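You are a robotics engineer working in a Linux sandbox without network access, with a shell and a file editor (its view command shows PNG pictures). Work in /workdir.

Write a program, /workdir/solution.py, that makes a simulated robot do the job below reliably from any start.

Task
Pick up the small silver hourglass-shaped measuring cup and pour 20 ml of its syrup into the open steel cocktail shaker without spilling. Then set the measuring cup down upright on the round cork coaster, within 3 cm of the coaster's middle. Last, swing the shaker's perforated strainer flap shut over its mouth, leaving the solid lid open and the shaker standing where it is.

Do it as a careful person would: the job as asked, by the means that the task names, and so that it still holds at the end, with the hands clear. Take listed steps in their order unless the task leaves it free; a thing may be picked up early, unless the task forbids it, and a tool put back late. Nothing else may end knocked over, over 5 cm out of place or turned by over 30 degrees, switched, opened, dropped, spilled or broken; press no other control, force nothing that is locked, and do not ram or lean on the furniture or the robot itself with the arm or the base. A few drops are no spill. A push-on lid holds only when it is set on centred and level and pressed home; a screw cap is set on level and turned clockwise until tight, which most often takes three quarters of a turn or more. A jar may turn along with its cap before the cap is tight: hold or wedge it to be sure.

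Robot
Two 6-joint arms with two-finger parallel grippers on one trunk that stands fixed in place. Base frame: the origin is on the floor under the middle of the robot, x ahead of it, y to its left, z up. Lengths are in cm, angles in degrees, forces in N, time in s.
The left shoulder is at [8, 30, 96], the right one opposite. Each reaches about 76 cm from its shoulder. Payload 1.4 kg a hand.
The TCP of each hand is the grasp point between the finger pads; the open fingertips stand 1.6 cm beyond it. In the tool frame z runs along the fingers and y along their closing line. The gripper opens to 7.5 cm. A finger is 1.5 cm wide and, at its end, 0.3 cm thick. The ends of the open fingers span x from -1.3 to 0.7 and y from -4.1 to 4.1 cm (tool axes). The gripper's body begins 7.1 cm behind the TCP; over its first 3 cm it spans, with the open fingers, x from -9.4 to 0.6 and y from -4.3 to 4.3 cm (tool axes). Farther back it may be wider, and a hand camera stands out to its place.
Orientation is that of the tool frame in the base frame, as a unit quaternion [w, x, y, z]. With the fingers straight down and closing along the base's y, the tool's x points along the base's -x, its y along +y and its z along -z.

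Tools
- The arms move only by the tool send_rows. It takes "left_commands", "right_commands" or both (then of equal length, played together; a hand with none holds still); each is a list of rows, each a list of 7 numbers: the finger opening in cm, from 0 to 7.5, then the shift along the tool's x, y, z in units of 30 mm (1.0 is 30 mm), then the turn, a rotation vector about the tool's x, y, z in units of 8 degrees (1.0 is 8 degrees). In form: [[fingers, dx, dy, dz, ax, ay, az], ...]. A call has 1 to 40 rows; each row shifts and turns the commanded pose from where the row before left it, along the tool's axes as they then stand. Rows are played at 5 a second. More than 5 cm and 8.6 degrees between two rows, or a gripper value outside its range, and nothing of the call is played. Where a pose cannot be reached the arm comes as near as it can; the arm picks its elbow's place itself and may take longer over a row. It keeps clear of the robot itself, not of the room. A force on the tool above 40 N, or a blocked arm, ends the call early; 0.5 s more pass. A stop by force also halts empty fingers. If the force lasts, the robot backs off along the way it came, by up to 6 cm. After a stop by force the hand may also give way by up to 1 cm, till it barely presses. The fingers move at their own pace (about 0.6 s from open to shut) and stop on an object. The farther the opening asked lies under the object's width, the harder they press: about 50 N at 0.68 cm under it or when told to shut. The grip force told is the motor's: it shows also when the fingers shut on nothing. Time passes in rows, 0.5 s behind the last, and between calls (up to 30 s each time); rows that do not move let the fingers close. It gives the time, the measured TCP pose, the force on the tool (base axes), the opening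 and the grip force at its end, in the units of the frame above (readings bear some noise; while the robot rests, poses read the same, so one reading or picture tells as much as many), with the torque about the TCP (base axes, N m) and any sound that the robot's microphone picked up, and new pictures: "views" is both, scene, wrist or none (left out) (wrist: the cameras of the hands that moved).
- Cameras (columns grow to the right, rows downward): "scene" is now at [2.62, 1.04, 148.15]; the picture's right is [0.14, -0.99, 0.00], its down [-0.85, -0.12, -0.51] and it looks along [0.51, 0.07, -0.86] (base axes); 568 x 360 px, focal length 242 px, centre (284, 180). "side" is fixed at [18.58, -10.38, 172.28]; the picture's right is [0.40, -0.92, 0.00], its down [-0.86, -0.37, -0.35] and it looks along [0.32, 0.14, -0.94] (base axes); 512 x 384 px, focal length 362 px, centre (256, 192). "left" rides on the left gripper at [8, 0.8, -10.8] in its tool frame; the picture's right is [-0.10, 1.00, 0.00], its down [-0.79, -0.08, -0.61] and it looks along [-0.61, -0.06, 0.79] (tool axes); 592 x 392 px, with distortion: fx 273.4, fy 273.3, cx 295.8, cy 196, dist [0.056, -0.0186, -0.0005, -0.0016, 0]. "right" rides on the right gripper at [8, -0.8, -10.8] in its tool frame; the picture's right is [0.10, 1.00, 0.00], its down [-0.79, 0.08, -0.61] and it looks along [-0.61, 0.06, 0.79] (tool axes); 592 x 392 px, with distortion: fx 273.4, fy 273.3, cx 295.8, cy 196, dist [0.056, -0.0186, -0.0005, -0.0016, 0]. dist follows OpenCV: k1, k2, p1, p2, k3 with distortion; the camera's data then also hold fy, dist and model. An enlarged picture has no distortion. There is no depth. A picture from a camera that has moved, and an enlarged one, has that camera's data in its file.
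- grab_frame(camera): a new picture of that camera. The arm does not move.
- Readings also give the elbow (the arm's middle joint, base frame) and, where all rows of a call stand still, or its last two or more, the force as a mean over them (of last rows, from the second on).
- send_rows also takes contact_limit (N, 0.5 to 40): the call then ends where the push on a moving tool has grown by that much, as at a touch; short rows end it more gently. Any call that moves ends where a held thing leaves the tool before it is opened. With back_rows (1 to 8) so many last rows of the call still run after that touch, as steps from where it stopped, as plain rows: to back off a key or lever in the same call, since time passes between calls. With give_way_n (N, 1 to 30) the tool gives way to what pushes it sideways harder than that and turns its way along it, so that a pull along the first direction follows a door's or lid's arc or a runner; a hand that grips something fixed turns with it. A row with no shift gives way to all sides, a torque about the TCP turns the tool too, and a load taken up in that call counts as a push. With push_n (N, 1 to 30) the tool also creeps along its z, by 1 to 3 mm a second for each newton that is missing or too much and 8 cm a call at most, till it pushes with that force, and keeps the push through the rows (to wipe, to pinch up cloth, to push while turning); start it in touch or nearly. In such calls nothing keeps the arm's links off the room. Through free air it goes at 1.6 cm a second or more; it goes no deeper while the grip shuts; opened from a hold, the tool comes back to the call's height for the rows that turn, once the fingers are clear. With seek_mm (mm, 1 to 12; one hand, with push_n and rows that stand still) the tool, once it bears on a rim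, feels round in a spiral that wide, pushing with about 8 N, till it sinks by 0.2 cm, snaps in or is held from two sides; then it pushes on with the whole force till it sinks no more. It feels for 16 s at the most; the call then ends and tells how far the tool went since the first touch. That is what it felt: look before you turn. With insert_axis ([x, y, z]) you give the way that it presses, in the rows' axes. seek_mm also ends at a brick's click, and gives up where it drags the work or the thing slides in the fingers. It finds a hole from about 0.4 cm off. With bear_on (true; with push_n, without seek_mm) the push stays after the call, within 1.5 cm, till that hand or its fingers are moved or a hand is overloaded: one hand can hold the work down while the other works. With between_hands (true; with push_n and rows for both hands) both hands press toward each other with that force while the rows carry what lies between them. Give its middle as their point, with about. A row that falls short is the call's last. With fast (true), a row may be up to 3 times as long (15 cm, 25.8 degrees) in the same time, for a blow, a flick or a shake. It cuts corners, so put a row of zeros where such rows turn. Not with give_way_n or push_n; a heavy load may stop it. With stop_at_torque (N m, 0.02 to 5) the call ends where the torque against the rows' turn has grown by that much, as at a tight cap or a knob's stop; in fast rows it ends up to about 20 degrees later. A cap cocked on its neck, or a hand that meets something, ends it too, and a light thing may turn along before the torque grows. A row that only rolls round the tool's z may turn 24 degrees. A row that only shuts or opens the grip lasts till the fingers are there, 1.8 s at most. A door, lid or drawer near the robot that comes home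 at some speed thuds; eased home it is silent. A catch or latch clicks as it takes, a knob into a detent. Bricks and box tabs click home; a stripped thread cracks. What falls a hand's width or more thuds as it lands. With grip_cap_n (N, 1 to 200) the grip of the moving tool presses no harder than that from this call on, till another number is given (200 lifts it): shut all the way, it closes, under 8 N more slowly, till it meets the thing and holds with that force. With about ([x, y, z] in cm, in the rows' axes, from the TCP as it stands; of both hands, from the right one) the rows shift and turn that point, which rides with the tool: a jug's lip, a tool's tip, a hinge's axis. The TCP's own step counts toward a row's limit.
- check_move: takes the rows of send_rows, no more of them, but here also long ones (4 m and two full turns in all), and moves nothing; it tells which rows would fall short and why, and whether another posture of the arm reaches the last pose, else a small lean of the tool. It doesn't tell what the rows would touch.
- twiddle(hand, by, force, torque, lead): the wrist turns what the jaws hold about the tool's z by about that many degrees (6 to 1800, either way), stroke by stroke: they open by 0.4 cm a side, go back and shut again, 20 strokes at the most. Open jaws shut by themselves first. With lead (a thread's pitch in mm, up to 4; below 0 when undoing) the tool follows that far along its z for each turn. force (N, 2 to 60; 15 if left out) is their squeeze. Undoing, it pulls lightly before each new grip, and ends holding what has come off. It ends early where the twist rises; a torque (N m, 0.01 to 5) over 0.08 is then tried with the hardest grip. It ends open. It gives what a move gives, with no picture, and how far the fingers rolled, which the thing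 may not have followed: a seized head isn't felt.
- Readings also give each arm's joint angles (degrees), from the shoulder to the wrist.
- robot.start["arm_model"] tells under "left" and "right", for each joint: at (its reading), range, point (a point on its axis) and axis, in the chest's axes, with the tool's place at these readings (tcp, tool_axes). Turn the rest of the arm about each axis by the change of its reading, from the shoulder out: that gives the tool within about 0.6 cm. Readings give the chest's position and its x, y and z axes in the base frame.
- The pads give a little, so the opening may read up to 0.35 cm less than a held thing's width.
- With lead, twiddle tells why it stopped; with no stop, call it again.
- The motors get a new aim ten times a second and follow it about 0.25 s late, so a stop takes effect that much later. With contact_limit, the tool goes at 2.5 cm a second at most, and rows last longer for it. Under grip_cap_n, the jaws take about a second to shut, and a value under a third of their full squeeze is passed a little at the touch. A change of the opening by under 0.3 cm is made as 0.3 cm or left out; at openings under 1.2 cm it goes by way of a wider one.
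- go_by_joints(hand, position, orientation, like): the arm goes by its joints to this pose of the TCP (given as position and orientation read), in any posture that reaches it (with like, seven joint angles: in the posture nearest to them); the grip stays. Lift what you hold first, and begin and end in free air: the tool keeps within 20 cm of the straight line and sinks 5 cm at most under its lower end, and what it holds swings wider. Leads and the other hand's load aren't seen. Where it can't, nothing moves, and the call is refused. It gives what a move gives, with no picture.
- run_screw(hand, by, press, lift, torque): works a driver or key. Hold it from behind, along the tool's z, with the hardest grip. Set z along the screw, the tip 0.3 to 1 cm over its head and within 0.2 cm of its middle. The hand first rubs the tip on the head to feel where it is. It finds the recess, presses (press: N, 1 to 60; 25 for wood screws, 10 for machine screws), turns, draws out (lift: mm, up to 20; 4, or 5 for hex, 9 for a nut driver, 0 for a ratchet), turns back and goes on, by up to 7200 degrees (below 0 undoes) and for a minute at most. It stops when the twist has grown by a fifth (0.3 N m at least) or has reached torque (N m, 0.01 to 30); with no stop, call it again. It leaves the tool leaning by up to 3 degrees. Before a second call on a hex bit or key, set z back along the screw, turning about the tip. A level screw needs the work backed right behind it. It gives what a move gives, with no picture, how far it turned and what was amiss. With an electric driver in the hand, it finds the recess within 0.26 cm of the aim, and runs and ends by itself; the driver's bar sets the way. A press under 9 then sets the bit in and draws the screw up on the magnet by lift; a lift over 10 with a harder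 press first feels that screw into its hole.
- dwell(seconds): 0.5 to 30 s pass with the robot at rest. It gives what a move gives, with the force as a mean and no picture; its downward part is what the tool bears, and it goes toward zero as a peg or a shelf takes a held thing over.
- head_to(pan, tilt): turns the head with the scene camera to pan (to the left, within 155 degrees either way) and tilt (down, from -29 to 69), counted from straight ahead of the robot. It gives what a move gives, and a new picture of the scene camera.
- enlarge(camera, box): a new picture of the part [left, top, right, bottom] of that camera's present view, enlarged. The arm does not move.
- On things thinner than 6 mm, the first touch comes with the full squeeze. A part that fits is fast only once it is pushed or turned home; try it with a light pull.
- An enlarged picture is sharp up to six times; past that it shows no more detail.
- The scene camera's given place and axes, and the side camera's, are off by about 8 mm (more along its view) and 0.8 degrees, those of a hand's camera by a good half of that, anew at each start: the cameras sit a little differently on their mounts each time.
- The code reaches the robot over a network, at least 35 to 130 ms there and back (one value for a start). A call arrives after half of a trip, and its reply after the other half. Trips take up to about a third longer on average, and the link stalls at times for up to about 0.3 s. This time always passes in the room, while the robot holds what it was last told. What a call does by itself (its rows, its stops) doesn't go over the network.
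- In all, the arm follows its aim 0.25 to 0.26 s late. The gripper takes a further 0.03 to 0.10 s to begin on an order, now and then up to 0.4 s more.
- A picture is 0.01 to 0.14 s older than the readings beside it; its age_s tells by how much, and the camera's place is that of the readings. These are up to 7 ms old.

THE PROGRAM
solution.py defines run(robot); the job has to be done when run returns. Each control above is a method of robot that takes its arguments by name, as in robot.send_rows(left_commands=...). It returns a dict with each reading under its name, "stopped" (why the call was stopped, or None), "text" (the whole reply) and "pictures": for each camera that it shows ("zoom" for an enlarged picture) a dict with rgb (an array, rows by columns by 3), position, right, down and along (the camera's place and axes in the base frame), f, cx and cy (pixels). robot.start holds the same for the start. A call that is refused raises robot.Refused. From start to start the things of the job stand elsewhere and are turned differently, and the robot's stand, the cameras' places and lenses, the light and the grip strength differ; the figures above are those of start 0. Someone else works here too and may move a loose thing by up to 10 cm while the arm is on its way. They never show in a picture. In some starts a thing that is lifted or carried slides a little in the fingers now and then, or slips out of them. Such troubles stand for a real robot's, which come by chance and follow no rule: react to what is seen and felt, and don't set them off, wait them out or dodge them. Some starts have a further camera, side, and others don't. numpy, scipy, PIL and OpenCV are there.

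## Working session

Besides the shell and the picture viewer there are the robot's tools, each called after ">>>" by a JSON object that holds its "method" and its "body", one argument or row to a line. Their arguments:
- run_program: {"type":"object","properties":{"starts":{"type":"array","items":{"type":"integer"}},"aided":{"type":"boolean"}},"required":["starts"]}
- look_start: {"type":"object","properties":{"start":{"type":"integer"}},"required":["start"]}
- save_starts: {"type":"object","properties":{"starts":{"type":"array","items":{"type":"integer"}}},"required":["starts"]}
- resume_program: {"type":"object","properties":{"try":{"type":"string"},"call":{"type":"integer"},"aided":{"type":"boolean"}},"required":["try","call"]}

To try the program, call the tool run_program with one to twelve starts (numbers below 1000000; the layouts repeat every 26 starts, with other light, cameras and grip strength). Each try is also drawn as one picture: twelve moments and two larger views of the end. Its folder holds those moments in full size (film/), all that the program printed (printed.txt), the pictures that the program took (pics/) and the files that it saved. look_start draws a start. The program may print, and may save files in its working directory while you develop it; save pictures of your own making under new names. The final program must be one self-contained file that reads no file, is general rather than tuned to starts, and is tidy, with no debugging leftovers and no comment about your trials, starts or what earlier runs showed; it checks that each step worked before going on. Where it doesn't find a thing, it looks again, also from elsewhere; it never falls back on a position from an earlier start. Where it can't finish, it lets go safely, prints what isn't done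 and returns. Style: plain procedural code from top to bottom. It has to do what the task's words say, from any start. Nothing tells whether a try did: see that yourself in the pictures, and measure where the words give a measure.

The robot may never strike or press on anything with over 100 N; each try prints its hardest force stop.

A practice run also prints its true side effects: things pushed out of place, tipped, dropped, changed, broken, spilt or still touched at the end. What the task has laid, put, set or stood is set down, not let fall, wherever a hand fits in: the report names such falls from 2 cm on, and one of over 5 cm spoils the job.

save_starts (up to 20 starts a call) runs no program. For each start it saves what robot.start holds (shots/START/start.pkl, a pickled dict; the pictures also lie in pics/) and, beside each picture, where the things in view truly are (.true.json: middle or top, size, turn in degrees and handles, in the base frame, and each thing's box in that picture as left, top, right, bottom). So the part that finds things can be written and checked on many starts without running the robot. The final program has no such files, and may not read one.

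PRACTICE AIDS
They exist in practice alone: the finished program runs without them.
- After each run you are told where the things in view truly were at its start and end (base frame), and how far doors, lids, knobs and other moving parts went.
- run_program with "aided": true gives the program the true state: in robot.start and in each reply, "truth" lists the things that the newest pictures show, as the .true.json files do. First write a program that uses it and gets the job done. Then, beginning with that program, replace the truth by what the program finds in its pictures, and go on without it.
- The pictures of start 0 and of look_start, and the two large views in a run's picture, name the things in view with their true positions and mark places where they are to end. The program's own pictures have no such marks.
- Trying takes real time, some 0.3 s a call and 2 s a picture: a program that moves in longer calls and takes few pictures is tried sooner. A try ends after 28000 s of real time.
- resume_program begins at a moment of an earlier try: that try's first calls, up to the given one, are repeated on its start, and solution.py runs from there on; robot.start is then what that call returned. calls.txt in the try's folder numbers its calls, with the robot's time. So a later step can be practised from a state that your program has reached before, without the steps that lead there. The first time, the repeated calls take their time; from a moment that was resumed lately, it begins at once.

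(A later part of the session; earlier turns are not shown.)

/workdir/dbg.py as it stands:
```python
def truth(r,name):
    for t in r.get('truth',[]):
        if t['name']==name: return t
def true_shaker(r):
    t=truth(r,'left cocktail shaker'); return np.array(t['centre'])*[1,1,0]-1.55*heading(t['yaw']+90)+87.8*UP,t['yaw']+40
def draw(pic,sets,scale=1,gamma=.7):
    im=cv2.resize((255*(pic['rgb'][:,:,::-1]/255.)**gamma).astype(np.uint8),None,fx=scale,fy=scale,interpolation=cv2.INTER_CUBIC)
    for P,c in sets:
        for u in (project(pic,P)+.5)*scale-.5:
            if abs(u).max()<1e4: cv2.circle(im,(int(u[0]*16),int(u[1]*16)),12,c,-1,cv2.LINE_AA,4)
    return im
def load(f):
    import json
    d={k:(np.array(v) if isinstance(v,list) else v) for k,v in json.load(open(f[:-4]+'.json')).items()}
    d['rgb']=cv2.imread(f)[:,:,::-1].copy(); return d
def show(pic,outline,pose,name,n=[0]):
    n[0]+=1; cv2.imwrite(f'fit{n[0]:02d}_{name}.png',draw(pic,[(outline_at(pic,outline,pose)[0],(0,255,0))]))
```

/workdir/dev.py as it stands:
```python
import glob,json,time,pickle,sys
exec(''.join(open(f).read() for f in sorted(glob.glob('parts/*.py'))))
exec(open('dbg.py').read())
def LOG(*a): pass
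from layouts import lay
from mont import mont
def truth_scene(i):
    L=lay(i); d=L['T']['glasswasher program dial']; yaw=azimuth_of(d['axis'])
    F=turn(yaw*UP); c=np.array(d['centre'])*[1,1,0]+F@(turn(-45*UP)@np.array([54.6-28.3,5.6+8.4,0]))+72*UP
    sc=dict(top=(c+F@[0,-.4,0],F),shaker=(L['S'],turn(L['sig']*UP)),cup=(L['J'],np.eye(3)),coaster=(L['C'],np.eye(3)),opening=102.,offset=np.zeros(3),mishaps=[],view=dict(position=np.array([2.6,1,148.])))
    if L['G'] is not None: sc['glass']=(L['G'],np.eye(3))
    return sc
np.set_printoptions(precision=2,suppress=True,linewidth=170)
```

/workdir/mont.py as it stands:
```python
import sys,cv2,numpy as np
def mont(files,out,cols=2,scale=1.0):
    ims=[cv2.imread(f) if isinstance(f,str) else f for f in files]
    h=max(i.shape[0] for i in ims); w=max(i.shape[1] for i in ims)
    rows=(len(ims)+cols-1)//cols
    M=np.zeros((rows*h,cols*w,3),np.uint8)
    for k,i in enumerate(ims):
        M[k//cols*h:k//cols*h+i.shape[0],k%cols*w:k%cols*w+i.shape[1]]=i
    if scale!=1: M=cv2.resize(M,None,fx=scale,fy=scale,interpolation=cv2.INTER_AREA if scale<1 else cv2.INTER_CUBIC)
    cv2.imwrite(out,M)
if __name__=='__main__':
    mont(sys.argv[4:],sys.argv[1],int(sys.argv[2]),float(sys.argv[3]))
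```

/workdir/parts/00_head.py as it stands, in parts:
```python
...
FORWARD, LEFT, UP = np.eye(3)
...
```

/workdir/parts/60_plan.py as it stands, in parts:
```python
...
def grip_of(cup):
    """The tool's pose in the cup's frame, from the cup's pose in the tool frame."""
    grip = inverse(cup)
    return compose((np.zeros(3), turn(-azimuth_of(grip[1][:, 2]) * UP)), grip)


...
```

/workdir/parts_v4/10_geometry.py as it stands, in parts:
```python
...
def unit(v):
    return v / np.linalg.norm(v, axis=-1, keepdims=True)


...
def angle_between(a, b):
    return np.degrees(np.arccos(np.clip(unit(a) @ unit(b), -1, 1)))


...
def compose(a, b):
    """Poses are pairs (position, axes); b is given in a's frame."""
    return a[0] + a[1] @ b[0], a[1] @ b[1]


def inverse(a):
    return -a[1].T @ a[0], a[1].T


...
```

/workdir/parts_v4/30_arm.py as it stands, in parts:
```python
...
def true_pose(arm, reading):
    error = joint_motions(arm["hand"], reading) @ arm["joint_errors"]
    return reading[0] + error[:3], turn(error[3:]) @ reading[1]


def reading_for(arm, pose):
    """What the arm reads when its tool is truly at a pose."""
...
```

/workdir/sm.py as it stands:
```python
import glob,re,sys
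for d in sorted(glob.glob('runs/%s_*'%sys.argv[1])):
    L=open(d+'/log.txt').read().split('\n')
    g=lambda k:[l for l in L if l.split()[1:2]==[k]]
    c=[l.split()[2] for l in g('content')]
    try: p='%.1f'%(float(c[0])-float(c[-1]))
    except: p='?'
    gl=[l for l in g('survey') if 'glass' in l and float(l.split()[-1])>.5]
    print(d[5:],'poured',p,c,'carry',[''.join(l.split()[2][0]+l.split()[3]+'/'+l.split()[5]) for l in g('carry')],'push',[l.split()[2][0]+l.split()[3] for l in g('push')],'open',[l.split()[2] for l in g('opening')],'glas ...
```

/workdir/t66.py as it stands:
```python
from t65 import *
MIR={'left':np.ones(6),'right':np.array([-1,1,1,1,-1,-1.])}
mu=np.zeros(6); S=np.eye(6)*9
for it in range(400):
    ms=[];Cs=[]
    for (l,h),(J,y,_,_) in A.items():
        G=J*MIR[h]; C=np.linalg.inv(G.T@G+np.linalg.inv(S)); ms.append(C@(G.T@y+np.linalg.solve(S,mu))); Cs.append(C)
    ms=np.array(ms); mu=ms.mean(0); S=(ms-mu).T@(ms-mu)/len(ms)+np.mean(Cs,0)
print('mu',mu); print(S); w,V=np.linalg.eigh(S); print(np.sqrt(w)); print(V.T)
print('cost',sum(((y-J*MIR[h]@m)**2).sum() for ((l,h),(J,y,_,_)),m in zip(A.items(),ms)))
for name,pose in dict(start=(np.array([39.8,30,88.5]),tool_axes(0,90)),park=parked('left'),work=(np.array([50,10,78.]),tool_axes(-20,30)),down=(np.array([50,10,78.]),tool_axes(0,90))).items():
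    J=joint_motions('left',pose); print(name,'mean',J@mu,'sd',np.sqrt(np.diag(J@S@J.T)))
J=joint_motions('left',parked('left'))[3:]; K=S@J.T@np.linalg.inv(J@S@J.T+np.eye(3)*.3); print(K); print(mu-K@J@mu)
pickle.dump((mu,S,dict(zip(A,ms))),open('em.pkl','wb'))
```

```bash
cd /workdir; python3 sm.py 030 | cut -c1-260; d=runs/030_start18; grep -v " survey " $d/log.txt | cut -c1-210 | head -90
```

```text
030_start16 poured 18.8 ['24.75', '6.00'] carry ['r0.64/2.20', 'r1.14/2.20'] push ['l4.01'] open ['102.00', '1.00'] glass 11 reach 0 |
030_start17 poured 19.4 ['25.32', '5.88'] carry ['l0.36/2.20', 'r1.54/2.20'] push ['l0.09'] open ['101.00', '0.00'] glass 11 reach 0 |
030_start18 poured 22.6 ['24.19', '1.56'] carry ['r39.39/7.20', 'r39.45/7.20'] push [] open [] glass 16 reach 0 | 36 TROUBLE the left arm didn't get through: stopped in row 6 (left hand): the held thing left the tool; the commanded pose is now the measured one
030_start3113 poured 19.8 ['25.04', '6.75', '5.25'] carry ['r0.85/2.20', 'r0.57/2.20'] push ['l0.09'] open ['102.00', '0'] glass 17 reach 0 |
030_start4004 poured 20.4 ['25.84', '5.48'] carry ['r0.95/2.20', 'r1.80/2.20'] push ['l0.09'] open ['102.00', '0'] glass 14 reach 0 |
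030_start4116 poured 21.2 ['26.05', '4.89'] carry ['r1.60/2.20'] push ['l2.82'] open ['102.00', '1.00'] glass 9 reach 0 |
030_start4454 poured 18.7 ['24.98', '6.24'] carry ['l1.73/2.20'] push ['l2.46'] open ['103.00', '1.00'] glass 7 reach 6 | 117 TROUBLE the left arm didn't get through: it fell short
030_start5 poured 20.3 ['25.32', '4.99'] carry ['r0.36/2.20', 'r0.57/2.20', 'r0.42/2.20'] push ['r0.11'] open ['100.00', '1.00'] glass 1 reach 0 | 204 TROUBLE the cup slides in the fingers
4 rows l 12 [30.3 35.  96.1] lag [0.3 0.  0.1] lead [0. 0. 0.] F [2.5 1.  1.1] w 7.51 q [-24. -17.   0. 125.  55.  59. -59.] 
6 rows r 12 [ 30.1 -35.   96. ] lag [ 0.1 -0.  -0. ] lead [0. 0. 0.] F [ 1.1  0.6 -0.8] w 7.51 q [-24. -18.   0. 126.  54.  59. -59.] 
6    true cup [27.9, 3.5, 76.4] 0
6 calibrate2 left [-2.34  0.51 -2.14] [0.95 0.69 0.24] 0.65 lean [-0.46 -2.35] #1
6    true cup [27.9, 3.5, 76.4] 0
6 calibrate2 right [ 4.76 -0.59 -3.4 ] [0.16 0.37 0.28] 0.59 lean [0.44 4.77] #2
6 level 7.77 0.46 0.74 lean [ 0.19 -0.11] #3
6 level 7.78 0.49 0.73 lean [ 0.23 -0.1 ] #4
6 level 7.77 0.51 0.73 lean [ 0.26 -0.14] #5
6 content 24.19 {}
6 waist left 0.21 -90
6 route 0.74 3 [28.44 12.9  79.5 ] z[-0.   -0.94 -0.34]
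18 rows l 16 [28.5 13.  79.4] lag [ 0.   0.1 -0.1] lead [0. 0. 0.] F [-1.3 -1.1  3.5] w 7.51 q [  9.  21.   0. 155. -19.  24. -66.] 
18    true cup [27.9, 3.5, 76.4] 0
18 sight cup [-0.61 -0.99 -0.05] 0.44 lean [3.43 1.37] #6
24 rows l 8 [28.1  7.7 77.6] lag [-0.1  0.1  0.2] lead [0. 0. 0.] F [-0.5  1.4  3.2] w 7.51 q [ 21.  34.   0. 156. -55.  28. -38.] 
24    true cup [27.9, 3.5, 76.4] 0
24 sight cup [-0.18  0.21 -0.37] 0.54 lean [ 0.45 -1.4 ] #7
26 rows l 7 [27.6  3.1 76.6] lag [-0.   0.1  0.1] lead [0. 0. 0.] F [0.6 1.5 3.5] w 7.51 q [ 32.  38.   0. 155. -68.  39. -28.] 
26    true cup [27.9, 3.5, 76.4] 0
26 sight cup [ 0.03  0.01 -0.08] 0.60 lean [ 0.25 -2.55] #8
29 rows l 7 [27.7  3.1 74.1] lag [-0.   0.1  0.1] lead [0. 0. 0.] F [0.2 1.1 2.7] w 7.51 q [ 33.  45.   0. 153. -72.  40. -28.] 
33 rows l 8 [27.7  3.1 73.9] lag [ 0.   0.  -0.1] lead [0. 0. 0.] F [-0.3 -0.9 -0.2] w 2.79 q [ 33.  45.   0. 152. -72.  40. -29.] 
36 rows l 6 [27.8  2.9 76.1] lag [ 0.1  0.  -0.1] lead [0. 0. 0.] F [3.6 0.2 2.6] w 0.00 q [ 33.  38.   0. 154. -67.  41. -29.] stopped in row 6 (left hand): the held thing left the tool; the commanded pose is 
36 TROUBLE the left arm didn't get through: stopped in row 6 (left hand): the held thing left the tool; the commanded pose is now the measured one
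38 rows l 8 [27.9  2.9 82. ] lag [ 0.1 -0.  -0.1] lead [0. 0. 0.] F [ 2.4 -0.9 -2.6] w 0.00 q [ 33.  19.   0. 155. -49.  41. -29.] 
38 route 0.36 3 [30. 35. 96.] z[ 0.44 -0.37 -0.82]
42 rows l 18 [29.9 34.7 96. ] lag [-0.1 -0.3  0. ] lead [0. 0. 0.] F [-2.  -1.6 -1.9] w 0.00 q [-23. -20.   0. 128.  52.  61. -56.] 
44 rows l 1 [29.9 34.7 96. ] lag [-0.1 -0.3  0. ] lead [0. 0. 0.] F [-0.7 -2.  -0.4] w 0.00 q [-23. -20.   0. 128.  52.  61. -56.] 
44    true cup [29.0, 0.7, 74.0] 88
44    true cup [29.0, 0.7, 74.0] 88
44    true cup [29.0, 0.7, 74.0] 88
44    true cup [29.0, 0.7, 74.0] 88
44    true cup [29.0, 0.7, 74.0] 88
44    true cup [29.0, 0.7, 74.0] 88
44    true cup [29.0, 0.7, 74.0] 88
44    true cup [29.0, 0.7, 74.0] 88
44    true cup [29.0, 0.7, 74.0] 88
44    true cup [29.0, 0.7, 74.0] 88
44 TROUBLE can't find the cup
44    true cup [29.0, 0.7, 74.0] 88
44    true cup [29.0, 0.7, 74.0] 88
44    true cup [29.0, 0.7, 74.0] 88
44    true cup [29.0, 0.7, 74.0] 88
44    true cup [29.0, 0.7, 74.0] 88
44    true cup [29.0, 0.7, 74.0] 88
44    true cup [29.0, 0.7, 74.0] 88
44    true cup [29.0, 0.7, 74.0] 88
44    true cup [29.0, 0.7, 74.0] 88
44    true cup [29.0, 0.7, 74.0] 88
44 TROUBLE can't find the cup
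44    true cup [29.0, 0.7, 74.0] 88
44    true cup [29.0, 0.7, 74.0] 88
44    true cup [29.0, 0.7, 74.0] 88
44    true cup [29.0, 0.7, 74.0] 88
44    true cup [29.0, 0.7, 74.0] 88
44    true cup [29.0, 0.7, 74.0] 88
44    true cup [29.0, 0.7, 74.0] 88
44    true cup [29.0, 0.7, 74.0] 88
44    true cup [29.0, 0.7, 74.0] 88
44    true cup [29.0, 0.7, 74.0] 88
44 TROUBLE can't find the cup
44 level 4.24 0.51 0.50 lean [-0.08 -0.09] #9
44 level 4.25 0.51 0.46 lean [-0.13 -0.13] #10
44 level 4.24 0.48 0.47 lean [-0.15 -0.17] #11
44 content 1.56 {'keep': np.float64(4.192827408077328)}
44 carry right 39.39 15 7.20 20 50
44 route 0.04 4 [38.09 16.2  82.9 ] z[ 0.81  0.3  -0.5 ]
68 rows r 28 [38.5 16.  83.3] lag [ 0.4 -0.2  0.4] lead [0. 0. 0.] F [-0.5 -1.   2.3] w 7.51 q [ 65.  45.   0.  94. -10. 130.  22.] 
68    true cup [29.0, 0.7, 74.0] 88
68 sight cup [ 0.27  0.28 -2.19] 0.47 lean [ 0.37 -0.54] #12
76 rows r 9 [42.9 17.6 78.8] lag [ 0.2 -0.3  0. ] lead [0. 0. 0.] F [-1.9 -3.1  3.8] w 7.51 q [ 61.  57.   0.  82. -12. 128.  20.] 
77 rows r 2 [42.8 17.9 78.7] lag [ 0.3 -0.3  0. ] lead [-0.2  0.2 -0. ] F [-3.5 -4.8  2.4] w 7.51 q [ 61.  58.   0.  82. -12. 127.  20.] 
77    true cup [29.0, 0.7, 74.0] 88
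77 sight cup [-0.61 -0.5  -0.23] 0.39 lean [ 2.54 -0.26] #13
77 TROUBLE the cup has gone from before the fingers
79 rows r 8 [38.7 16.3 79.4] lag [ 0.4 -0.3 -1.3] lead [-0.2  0.2 -0. ] F [ 2.   3.8 -2.1] w 7.51 q [ 65.  51.   0.  93. -14. 129.  22.] 
79 route 0.03 4 [ 30. -35.  96.] z[ 0.44  0.37 -0.82]
85 rows r 27 [ 30.  -35.2  96.3] lag [ 0.  -0.2  0.3] lead [0. 0. 0.] F [0.9 0.7 3.1] w 7.51 q [-23. -17.   0. 124.  56.  63. -62.] 
85    true cup [29.0, 0.7, 74.0] 88
85    true cup [29.0, 0.7, 74.0] 88
85    true cup [29.0, 0.7, 74.0] 88
85    true cup [29.0, 0.7, 74.0] 88
85    true cup [29.0, 0.7, 74.0] 88
85    true cup [29.0, 0.7, 74.0] 88
85    true cup [29.0, 0.7, 74.0] 88
85    true cup [29.0, 0.7, 74.0] 88
85    true cup [29.0, 0.7, 74.0] 88
85    true cup [29.0, 0.7, 74.0] 88
85 TROUBLE can't find the cup
```

View /workdir/runs/030_start18/film.png

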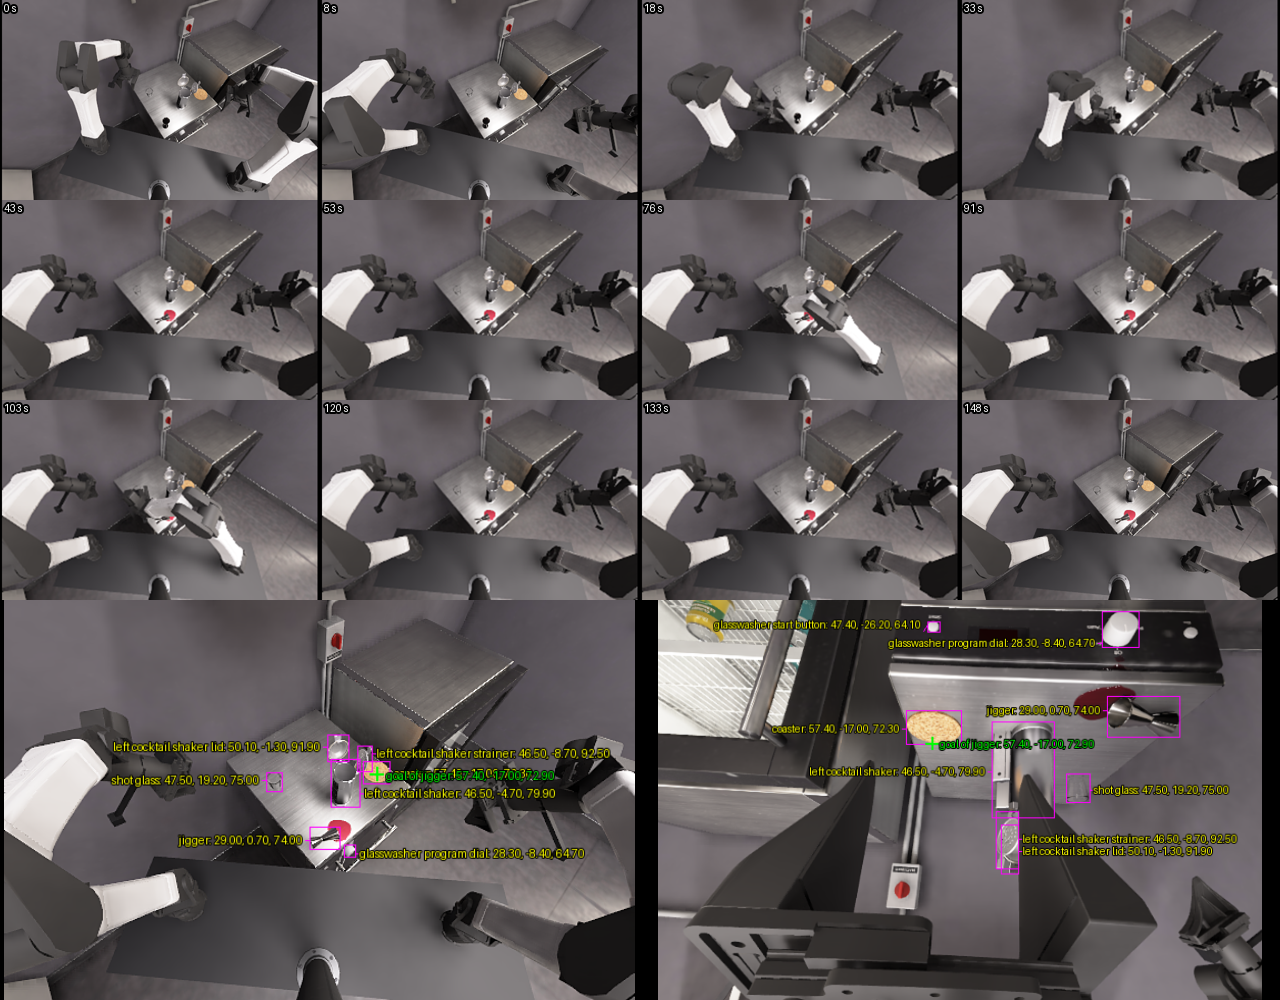

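```bash
cd /workdir; d=runs/030_start18; python3 mont.py v/a.png 3 0.8 $d/fit06_sight.jpg $d/fit07_sight.jpg $d/fit08_sight.jpg; for r in 025 026; do grep -v " survey \|true cup" runs/${r}_start18/log.txt | awk '$1>=6 && $1<=45' | cut -c1-170 | grep -v level; echo; done; grep -n "held thing" -r runs/*/log.txt | cut -c1-120
```

```text
7 rows r 12 [ 30.2 -35.   96. ] lag [ 0.2 -0.  -0. ] lead [0. 0. 0.] F [ 2.6 -0.8  1. ] w 7.51 q [-24. -18.   0. 126.  54.  59. -59.] 
7 calibrate left [-0.92  3.29 -2.23] [1.12 0.29 0.23] 0.65 lean [-1.75 -1.12] #1
7 calibrate right [ 4.02  0.12 -5.12] [ 0.14  0.05 -0.04] 0.59 lean [0.32 4.79] #2
7 content 24.09 {}
7 waist left 0.21 -90
7 route 0.75 3 [28.45 12.89 79.5 ] z[-0.   -0.94 -0.34]
20 rows l 17 [28.6 13.  79.5] lag [ 0.1  0.1 -0. ] lead [0. 0. 0.] F [ 0.1 -0.6  2. ] w 7.51 q [  8.  20.   0. 157. -20.  23. -66.] 
20 sight cup [-0.42 -0.62 -0.92] 0.45 lean [ 1.65 -4.53] #6
27 rows l 9 [28.2  7.4 77.1] lag [-0.1  0.   0.2] lead [0. 0. 0.] F [-1.1  1.4  3.6] w 7.51 q [ 22.  28.   0. 157. -46.  32. -43.] 
27 sight cup [ 0.01 -0.51 -0.11] 0.58 lean [ 1.29 -3.76] #7
29 rows l 8 [28.1  2.5 76. ] lag [-0.1  0.1  0.1] lead [0. 0. 0.] F [-0.9  1.3  2.5] w 7.51 q [ 32.  35.   0. 154. -61.  39. -31.] 
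29 sight cup [-0.01 -0.25 -0.02] 0.65 lean [ 0.3  -2.19] #8
32 rows l 7 [28.1  2.5 73.5] lag [0.1 0.1 0. ] lead [0. 0. 0.] F [-0.2  1.4  4.1] w 7.51 q [ 32.  45.   0. 153. -72.  39. -30.] 
36 rows l 8 [28.1  2.4 73.5] lag [ 0.1 -0.   0.1] lead [0. 0. 0.] F [-0.3  0.1  0.9] w 2.58 q [ 32.  45.   0. 152. -73.  38. -29.] 
38 rows l 6 [27.9  2.5 75.2] lag [-0.2  0.2 -0.4] lead [0. 0. 0.] F [ 0.9  0.4 -3.4] w 2.58 q [ 32.  39.   0. 154. -68.  38. -29.] 
39 rows l 2 [28.   2.4 75.5] lag [-0.2  0.2 -0.5] lead [ 0.1 -0.1  0.3] F [-0.3 -0.1 -3.5] w 2.58 q [ 32.  38.   0. 154. -66.  38. -30.] 
39 grip [ 2.57 -0.08  1.02] z[-0.95  0.01 -0.3 ] 0.55 lean [ 1.14 -5.33] #9
39 route 0.40 3 [34.4   2.25 85.49] z[ 0.06 -0.95 -0.3 ]
44 rows l 14 [34.3  2.2 85.2] lag [-0.1 -0.  -0.3] lead [0. 0. 0.] F [-2.   0.7  3.1] w 2.58 q [ 26.  18.   0. 146. -44.  35. -27.] 
44 grip [ 2.65 -0.01  0.75] z[-0.95  0.01 -0.32] 0.64 lean [0.35 0.2 ] #10
44 sight shaker [ 0.37 -0.13  0.45] 0.61 lean [ 0.4  -1.45] #11
44 pour 0.85 [-61.46  90.    12.    11.    10.     9.     8.     9.    10.  ]
44 route 0.47 4 [42.16 -4.81 93.18] z[ 0.45 -0.82 -0.34]

7 rows r 12 [ 30.2 -35.1  96. ] lag [ 0.2 -0.1  0. ] lead [0. 0. 0.] F [ 2.5 -0.8  0.6] w 7.51 q [-24. -18.   0. 126.  54.  59. -59.] 
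7 calibrate left [-0.89  3.3  -2.27] [1.11 0.28 0.26] 0.64 lean [-1.77 -1.08] #1
7 calibrate right [ 4.09  0.14 -5.04] [ 0.19  0.04 -0.12] 0.59 lean [0.37 4.82] #2
7 content 24.36 {}
7 waist left 0.21 -90
7 route 0.74 3 [28.46 12.83 79.5 ] z[-0.   -0.94 -0.34]
21 rows l 17 [28.7 13.  79.5] lag [ 0.2  0.1 -0. ] lead [0. 0. 0.] F [-0.3 -0.7  2.4] w 7.51 q [  8.  20.   0. 157. -21.  23. -66.] 
21 sight cup [-0.34 -2.13 -0.64] 0.46 lean [ 0.52 -0.18] #6
21 sight cup [-0.55 -2.31 -0.61] 0.51 lean [3.28 0.45] #7
40 rows l 10 [28.2  6.1 77. ] lag [-0.1  0.1  0.2] lead [0. 0. 0.] F [-0.9  2.   3.3] w 7.51 q [ 23.  34.   0. 156. -57.  28. -37.] 
40 sight cup [ 0.23  1.19 -0.56] 0.68 lean [ 0.58 -1.58] #8
42 rows l 7 [28.1  2.7 75.8] lag [-0.   0.2  0. ] lead [0. 0. 0.] F [-0.6  2.2  2.9] w 7.51 q [ 31.  38.   0. 154. -67.  36. -30.] 
42 sight cup [-0.13 -0.2  -0.03] 0.62 lean [ 0.29 -1.99] #9
44 rows l 7 [28.   2.5 73.4] lag [-0.   0.1  0.1] lead [0. 0. 0.] F [0.1 1.6 2.5] w 7.51 q [ 31.  46.   0. 152. -72.  37. -30.] 

runs/014_start1/log.txt:34:40 rows l 12 [27.27  3.9  92.54] F [1.  0.6 0.3] w 2.13 q [ 26.  12.   0. 121.  43.  20. -86.
runs/017_start4/log.txt:94:106 rows l 10 [44.54  4.31 78.29] F [ 1.9 -0.2  2.1] w 1.32 q [ 24.  39.   0. 130. -45.  56. 
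runs/020_start13/log.txt:37:42 rows r 27 [41.56  3.43 91.57] F [1.9 0.3 2.8] w 0.44 q [ 33.  20.   0. 122. -26.  56. -10
runs/021_start13/log.txt:24:34 rows l 10 [41.42 12.39 77.57] F [-0.1  0.   0.6] w 1.03 q [  9.  36.   0. 138. -40.  38. 
runs/030_start18/log.txt:36:36 rows l 6 [27.8  2.9 76.1] lag [ 0.1  0.  -0.1] lead [0. 0. 0.] F [3.6 0.2 2.6] w 0.00 q [
runs/030_start18/log.txt:37:36 TROUBLE the left arm didn't get through: stopped in row 6 (left hand): the held thing lef
```

View /workdir/v/a.png

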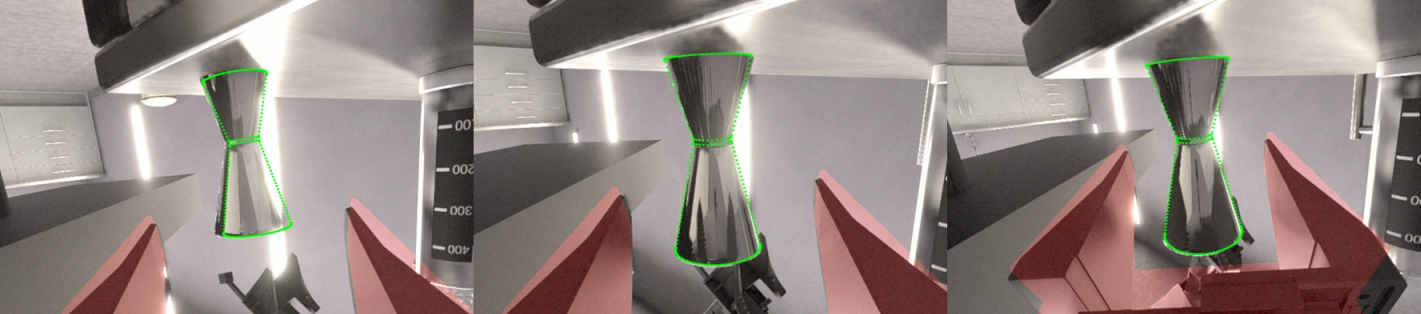

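```bash
cd /workdir; export OMP_NUM_THREADS=1; sed -i 's/        if . calibrate . in l:/        if " calibrate2 " in l:\n            h=l.split()[2]; v=[np.array(x.split(),float) for x in re.findall(r"\\[(.*?)\\]",l)]; sd=SIDE[h]; err[h]=v[0]*[sd,1,sd]@ERROR_PATTERN*[sd,1,1,1,sd,sd]\n&/; s/runs\/02\[5-9\]_\*.)/runs\/02[5-9]_*'"'"')+glob.glob('"'"'runs\/03*_*'"'"')/' t63.py; python3 t63.py | head -1; python3 t66.py >/dev/null; cat > t72.py <<'E'
# true grip geometry at closing for the waist picks
from dev import *
import gzip,re
MIR={'left':np.ones(6),'right':np.array([-1,1,1,1,-1,-1.])}
mu,S,ms=pickle.load(open('em.pkl','rb'))
X={(x['run'],x['n']):x for x in pickle.load(open('sights.pkl','rb'))}
vec=lambda l:[np.array(x.split(),float) for x in re.findall(r'\[(.*?)\]',l)]
for d in sorted(glob.glob('runs/02[5-9]_*')+glob.glob('runs/03*_*')):
    L=[l for l in open(d+'/log.txt') if ' survey ' not in l and 'true cup' not in l]; kind=None; last=None
    for i,l in enumerate(L):
        w=l.split()
        if w[1] in('carry','waist'): kind=w[1]; done=False
        if w[1]=='sight' and w[2]=='cup': last=X.get((d,int(l.split('#')[1])))
        if kind=='waist' and w[1]=='rows' and not done and last is not None and float(re.search(r' w ([\d.]+)',l).group(1))<7 and w[3]=='8':
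            done=True; x=last; h=x['hand']; p=vec(l)[0]; wd=float(re.search(r' w ([\d.]+)',l).group(1))
            if (x['layout'],h) not in ms: continue
            seen=compose(x['tool'],x['rel']); tool=(p,x['tool'][1]); g=grip_of(compose(inverse(tool),seen))
            tt=true_pose(dict(hand=h,joint_errors=ms[x['layout'],h]*MIR[h]),reading_for(dict(hand=h,joint_errors=x['err']),tool))
            gt=grip_of(compose(inverse(tt),x['true']))
            G=[m for m in L[i:] if m.split()[1]=='grip'][:9]; G=[grip_of((vec(m)[0],np.eye(3)))and(vec(m)[0],vec(m)[1]) for m in G]
            pitch=lambda g:angle_between(g[1][:,2],UP)-90
            def gg(p,z): f=unit(np.array([0,0,1.])-z*z[2]); return '%.1f/%.1f/%.0f'%(-p@f,-p@z,np.degrees(np.arcsin(-z[2])))
            print(d[5:].ljust(14),h[0],'w',wd,'seen',g[0].round(1),round(pitch(g)),'true',gt[0].round(1),round(pitch(gt)),'|',*[gg(*a) for a in G[:2]+G[-1:]])
E
python3 t72.py
```

```text
818
025_start0     l w 2.86 seen [ 0.2 -0.1  2.5] 21 true [-0.1 -0.3  2.4] 23 | 0.3/2.6/21 0.1/2.6/18 0.1/3.0/10
025_start16    l w 2.65 seen [ 0.1 -0.   2.4] 18 true [ 0.5 -0.2  2.6] 19 | 0.2/2.6/20 -0.6/2.6/7 0.9/2.7/16
025_start16    l w 2.95 seen [0.2 0.  2.4] 20 true [ 0.9 -0.2  2.7] 19 | 0.8/2.8/14 1.0/2.8/14 0.4/2.6/9
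025_start18    l w 2.58 seen [0.2 0.1 2.6] 22 true [ 0.3 -0.2  2.5] 23 | -0.2/2.7/17 0.1/2.8/19 0.1/3.0/6
025_start2     l w 2.7 seen [0.3 0.1 2.5] 20 true [-0.   0.1  2. ] 23 | 0.1/2.6/21 0.1/2.6/20 0.2/2.6/19
025_start23    l w 2.77 seen [0.1 0.  2.4] 20 true [-0.  -0.3  2.4] 23 | 0.2/2.4/22 0.2/2.5/22 -0.0/2.4/24
025_start24    l w 2.92 seen [0.2 0.  2.4] 22 true [ 0.7 -0.2  2.5] 21 | 0.8/2.6/17 0.8/2.6/17 0.8/2.5/18
025_start5     l w 2.68 seen [ 0.4 -0.2  2.6] 20 true [ 0.2 -0.4  2.7] 22 | 0.2/2.6/18 0.2/2.9/10 -0.1/3.0/-2
025_start8     l w 2.93 seen [0.2 0.1 2.4] 19 true [ 0.2 -0.2  2.3] 20 | 0.3/2.5/22 0.5/2.5/21 0.3/2.8/11
026_start10    l w 2.73 seen [0.3 0.1 2.7] 19 true [ 0.1 -0.   2.8] 21 | 0.3/2.6/22 0.2/2.6/20 0.4/2.6/20
026_start12    l w 2.66 seen [0.1 0.1 2.6] 19 true [-0.3  0.1  2.4] 21 | 0.0/2.7/20 0.0/2.7/22 -0.1/2.9/12
026_start14    l w 2.81 seen [ 0.2 -0.   2.2] 20 true [-0.3  0.   1.7] 22 | 0.2/2.4/22 0.2/2.4/22 0.2/2.4/22
026_start17    l w 2.7 seen [ 0.2 -0.   2.4] 17 true [-0.3  0.   2.2] 18 | 0.3/2.6/20 0.3/2.5/19 0.3/2.5/19
026_start18    l w 2.69 seen [ 0.2 -0.   2.4] 19 true [ 0.3 -0.3  2.3] 20 | 0.0/2.5/18 -0.4/2.6/13 0.0/2.7/11
026_start2     l w 3.52 seen [0.3 0.1 2.6] 19 true [0.6 0.  2.3] 21 | 0.5/2.8/19 0.4/2.8/17 0.4/2.7/17
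026_start2     l w 2.72 seen [ 0.1 -0.   2.6] 19 true [-0. -0.  2.] 18 | 0.5/2.8/19 0.4/2.8/17 0.4/2.7/17
026_start20    l w 3.0 seen [0.3 0.3 2.6] 20 true [-0.2 -0.   2.5] 23 | 0.3/2.5/23 0.3/2.5/22 0.4/2.7/17
026_start22    l w 2.71 seen [0.3 0.1 2.4] 19 true [ 0.3 -0.1  2.4] 20 | 0.3/2.4/20 0.3/2.5/20 0.3/2.4/20
026_start4     l w 2.8 seen [0.3 0.1 2.5] 19 true [ 0.1 -0.   2.2] 22 | 0.1/2.6/22 0.1/2.7/22 0.2/2.6/21
026_start5     l w 2.84 seen [0.2 0.1 2.3] 20 true [ 0.1 -0.   2.5] 22 | 0.3/2.3/22 0.3/2.3/22 0.1/2.4/17
026_start7     l w 2.72 seen [0.3 0.2 2.4] 19 true [ 0.3 -0.   2.4] 21 | 0.1/2.4/20 0.1/2.6/17 -0.0/3.0/2
026_start8     l w 2.61 seen [0.3 0.1 2.5] 20 true [ 0.3 -0.2  2.3] 19 | 0.3/2.5/16 0.4/2.5/16 0.3/3.0/5
026_start8     l w 2.57 seen [0.1 0.3 2.7] 19 true [-0.2  0.2  2.5] 19 | 0.2/2.6/16 -0.6/3.7/14 0.9/2.7/17
026_start8     l w 3.0 seen [ 0.2 -0.1  2.3] 21 true [ 0.5 -0.4  2.3] 19 | 0.9/2.7/18 0.8/2.7/17 0.8/2.6/19
027_start104   l w 2.78 seen [ 0.1 -0.   2.4] 20 true [-0.1 -0.2  2.3] 22 | 0.1/2.6/22 0.1/2.6/22 0.0/2.6/21
027_start1087  l w 2.77 seen [ 0.4 -0.1  2.4] 19 true [ 0.4 -0.3  2.5] 20 | -0.1/2.1/26 0.3/2.4/20 -0.1/2.3/17
027_start1087  l w 2.7 seen [ 0.2 -0.1  2.7] 20 true [ 0.3 -0.3  2.9] 22 | 0.2/2.5/20 0.2/2.5/21 0.2/2.5/19
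027_start131   l w 2.74 seen [-0.   0.1  2.5] 23 true [ 0.1 -0.3  2.5] 21 | 0.7/2.4/17 0.6/2.4/14 0.6/2.4/14
027_start2023  l w 2.66 seen [ 0.5 -0.1  2.6] 19 true [ 0.5 -0.2  2.7] 20 | 0.3/2.5/19 0.4/2.5/19 0.4/2.6/19
027_start211   l w 3.33 seen [0.1 0.  2.5] 20 true [ 0.1 -0.1  2.7] 22 | 0.0/2.5/21 0.2/2.5/22 -0.3/2.4/26
027_start211   l w 3.38 seen [0.1 0.1 2.5] 20 true [0.1 0.  2.7] 21 | 0.0/2.5/21 0.2/2.5/22 -0.3/2.4/26
027_start211   l w 2.75 seen [ 0.3 -0.1  2.5] 19 true [-0.1 -0.3  2.5] 20 | 0.0/2.5/21 0.2/2.5/22 -0.3/2.4/26
027_start292   l w 2.69 seen [0.  0.1 2.5] 20 true [-0.6  0.2  2.2] 21 | 0.1/2.6/20 0.1/2.6/21 0.1/3.0/10
027_start373   l w 2.73 seen [0.1 0.2 2.4] 20 true [-0.5  0.2  2.1] 22 | 0.1/2.6/22 0.0/2.5/23 0.0/2.5/20
027_start4     l w 2.64 seen [0.1 0.  2.6] 19 true [-0.  -0.1  2.3] 20 | 0.3/2.7/19 0.2/2.7/18 0.1/2.7/17
027_start401   l w 3.15 seen [ 0.6 -0.   2.5] 21 true [ 0.2 -0.2  2.3] 23 | 0.6/2.7/20 0.6/2.6/22 0.4/2.6/20
027_start51    l w 2.96 seen [0.3 0.1 2.5] 19 true [0.  0.  2.4] 21 | 0.3/2.5/22 0.5/2.5/22 0.4/2.5/21
027_start533   l w 2.77 seen [ 0.2 -0.1  2.5] 21 true [ 0.4 -0.3  2.7] 20 | 0.3/2.5/18 0.5/2.5/17 0.4/2.5/17
027_start717   l w 2.63 seen [-0.  -0.   2.3] 21 true [ 0.6 -0.2  2.2] 19 | 0.5/2.6/14 0.5/2.6/14 0.5/2.5/14
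029_start211   l w 2.73 seen [0.4 0.2 2.5] 20 true [0.1 0.1 2.4] 20 | 0.4/2.5/19 0.4/2.5/19 0.1/2.5/16
029_start3113  r w 2.78 seen [0.2 0.  2.4] 20 true [0.1 0.  2.3] 20 | 0.6/2.3/19 0.5/2.3/19 0.6/2.3/18
029_start3274  r w 2.74 seen [0.2 0.1 2.5] 21 true [-0.6 -0.1  1.8] 21 | 0.3/2.7/19 0.3/2.7/18 0.4/2.7/18
029_start4004  l w 2.7 seen [ 0.1 -0.1  2.3] 20 true [ 0.2 -0.2  2.1] 19 | -0.9/3.4/7 -0.5/3.5/7 -0.4/3.4/-5
029_start4116  l w 2.79 seen [0.1 0.1 2.5] 19 true [ 0.1 -0.1  2.3] 20 | 0.1/2.6/21 0.2/2.7/20 0.3/2.7/19
029_start4228  l w 2.75 seen [0.2 0.1 2.5] 21 true [ 0.  -0.1  2.4] 23 | 0.4/2.5/20 0.3/2.5/19 0.3/2.5/18
029_start4333  l w 2.74 seen [0.2 0.1 2.4] 19 true [-0.3  0.1  2. ] 20 | 0.4/2.5/20 0.3/2.5/20 0.4/2.5/19
029_start4454  l w 2.64 seen [0.2 0.1 2.5] 20 true [ 0.3 -0.3  2.3] 19 | 0.5/2.6/17 0.5/2.6/16 0.4/2.6/13
029_start4555  l w 2.7 seen [ 0.2 -0.   2.5] 20 true [ 0.4 -0.1  2.6] 21 | -0.2/2.6/17 -0.2/2.7/12 -0.1/2.8/9
029_start533   r w 2.81 seen [ 0.4 -0.   2.5] 20 true [0.3 0.1 2.1] 20 | 0.5/2.4/20 0.5/2.4/20 0.6/2.4/20
030_start16    l w 2.65 seen [0.3 0.  2.6] 19 true [ 0.3 -0.2  2.5] 20 | 0.2/2.6/17 0.2/2.6/15 0.0/2.9/7
030_start17    l w 2.73 seen [0.4 0.1 2.4] 19 true [-0.2  0.1  2.1] 20 | 0.3/2.5/20 0.4/2.5/20 0.3/2.5/19
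030_start18    l w 2.79 seen [0.1 0.  2.4] 19 true [ 0.3 -0.3  2.2] 21 |
030_start3113  r w 2.73 seen [ 0.2 -0.1  2.6] 19 true [0.1 0.  2.5] 20 | 0.4/2.5/20 0.4/2.5/20 0.4/2.4/20
030_start3113  r w 2.73 seen [ 0.3 -0.1  2.5] 20 true [0.3 0.  2.4] 21 | 0.4/2.5/20 0.4/2.4/21 0.4/2.5/20
030_start4004  l w 2.68 seen [0.3 0.2 2.7] 19 true [0.2 0.  2.3] 19 | 0.4/2.7/19 0.3/2.7/20 0.3/2.9/12
030_start4116  l w 2.79 seen [0.2 0.2 2.4] 19 true [ 0.4 -0.1  2.1] 18 | 0.5/2.5/19 0.3/2.5/18 0.5/2.5/18
030_start4454  l w 2.7 seen [0.2 0.  2.6] 20 true [ 0.1 -0.3  2.3] 19 | 0.3/2.6/19 0.1/3.0/2 0.1/3.1/-4
030_start5     l w 2.68 seen [0.2 0.1 2.5] 21 true [ 0.5 -0.1  2.6] 20 | 0.3/2.6/17 0.2/2.6/18 0.2/2.8/10
```

```bash
cd /workdir; d=runs/030_start18; sed -n 20,50p $d/calls.txt | cut -c1-150; cat x6.py | head -40; cat exp_common.py | head -50
```

```text
20 13.2 s enlarge
21 18.3 s send_rows
22 18.4 s enlarge
23 18.6 s enlarge
24 19.2 s enlarge
25 19.4 s enlarge
26 19.6 s enlarge
27 19.8 s enlarge
28 24.2 s send_rows
29 24.2 s enlarge
30 26.4 s send_rows
31 26.4 s enlarge
32 28.6 s send_rows
33 33.2 s send_rows
34 36.1 s send_rows
35 38.2 s send_rows
36 42.5 s send_rows
37 43.3 s go_by_joints
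38 44.1 s send_rows
39 44.1 s enlarge
40 44.3 s enlarge
41 45.0 s enlarge
42 45.1 s enlarge
43 45.3 s enlarge
44 45.4 s enlarge
45 45.6 s enlarge
46 45.8 s enlarge
47 45.9 s enlarge
48 46.2 s enlarge
49 46.4 s enlarge
50 46.5 s enlarge

def run(robot):
    arms = {hand: new_arm(robot, hand) for hand in SIDE}
    arm=arms['left']
    move(robot,arm,[(np.array([45,25,105.]),tool_axes(0,20))],step=3)
    for k in range(2):
        try:
            move(robot,arm,[(np.array([88,25,108.]),tool_axes(0,20))],step=3)
        except Trouble as t: print(t)
        move(robot,arm,[(np.array([45,25,105.]),tool_axes(0,20))],step=3)
        print('before',arm['pose'][0]-arm['aim'][0],turn_between(arm['pose'][1],arm['aim'][1]),arm['joints'],arm['adrift'])
        hand, (position, axes) = arm["hand"], reading_for(arm, arm["aim"])
        x, y, z, w = Rotation.from_matrix(axes).as_quat().tolist()
        r=robot.go_by_joints(hand=hand, position=position.tolist(), orientation=[w, x, y, z], like=arm["joints"]); print(r['text'][:900])
        play(robot, arm, [arm["aim"]])
        print('after',arm['pose'][0]-arm['aim'][0],turn_between(arm['pose'][1],arm['aim'][1]),arm['joints'])
        move(robot,arm,[parked('left')],step=3)
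        print('parked',arm['pose'][0]-arm['aim'][0],turn_between(arm['pose'][1],arm['aim'][1]),arm['joints'])
def truth(r,name):
    for t in r.get('truth',[]):
        if t['name']==name: return t
def wrist(A,X,half):
    c=project(A.pic0,(X-A.mp())@A.mR())
    c=np.clip(c,[half*1.5,half],[592-half*1.5,392-half])
    z=A.robot.enlarge(camera=A.h,box=[int(c[0]-half*1.5),int(c[1]-half),int(c[0]+half*1.5),int(c[1]+half)])
    A.last=z
    z=z['pictures']['zoom']
    p,R=pose(A.r,A.h)
    z=moved(z,-R.T@p,R.T); z=moved(z,-A.m[1].T@A.m[0],A.m[1].T)
    return moved(z,p,R)
def setup(robot,h):
    A=Arm(robot,h); A.mp=lambda:pose(A.r,h)[0]; A.mR=lambda:pose(A.r,h)[1]
    A.m=mount(robot.start['pictures'][h],A.p,A.R,1 if h=='left' else -1); print('mount',A.m[0].round(2),A.m[2])
    A.pic0=moved(robot.start['pictures'][h],-A.R.T@A.p,A.R.T)
    return A
def see_jigger(A,p,R,across=2.2,deep=2.2):
    z=wrist(A,p+4.4*R[:,2],135)
    p2,R2,q=locate(z,jigger_edges,p,R,across,deep,[3,3,.01])
    A.n=getattr(A,'n',0)+1
    cv2.imwrite(f'fit{A.n:02d}.png',draw(z,[(placed(jigger_edges,z,p2,R2)[0],(0,255,0))],1))
    print('  jig',p2.round(2),np.degrees(R2[:2,2]).round(1),round(q,2),'in tool',((p2-A.mp())@A.mR()).round(2),(R2[:,2]@A.mR()).round(3))
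    return p2,R2
def align(a):
    v=np.cross(UP,a); return Rot.from_rotvec(v/max(np.linalg.norm(v),1e-9)*np.arccos(np.clip(a[2],-1,1))).as_matrix()
def grasp(A,J,yaw,th,h,fw,force=15):
    R=tool(yaw,th); d=tool(yaw,0)[:,2]
    p,Q=J,np.eye(3)
    A.go(J-7*d+[0,0,h+5],R,g=7.5)
    A.go(J-7*d+[0,0,h+2.5],R,still=1)
    for back,up in((0,0.5),(0,0)):
        p,Q=see_jigger(A,p,Q)
        Q=align(Q[:,2])
        A.go(p+Q@((fw-back)*d+[0,0,h+up])+(A.p-A.mp())*(up==0),Q@R,step=1.5,still=1)
    p,Q=see_jigger(A,p,Q,.6,.8)
    r=A.go(A.p,A.R,g=0,still=6,grip_cap_n=force)
    p,Q=see_jigger(A,p,Q,.6,.8); print(truth(A.last,'jigger'))
    return p,Q

def dirn(a): return np.array([np.cos(np.radians(a)),np.sin(np.radians(a)),0])
def pour_frame(L,al,psi,beta):
    F=rv(al*dirn(psi+90))@rv([0,0,psi-beta])
    return L-F@(2.17*dirn(beta)+8.8*UP),F
def hand_for(p,F,pj,Fj):
    R=F@Fj.T; return p-R@pj,R
def inhand(A,p,Q):
    a=Q[:,2]@A.mR(); y=np.array([0,1.,0]); f=unit(np.cross(y,a))
    return (p-A.mp())@A.mR(),np.stack([f,np.cross(a,f),a],1)
def shaker(r):
```

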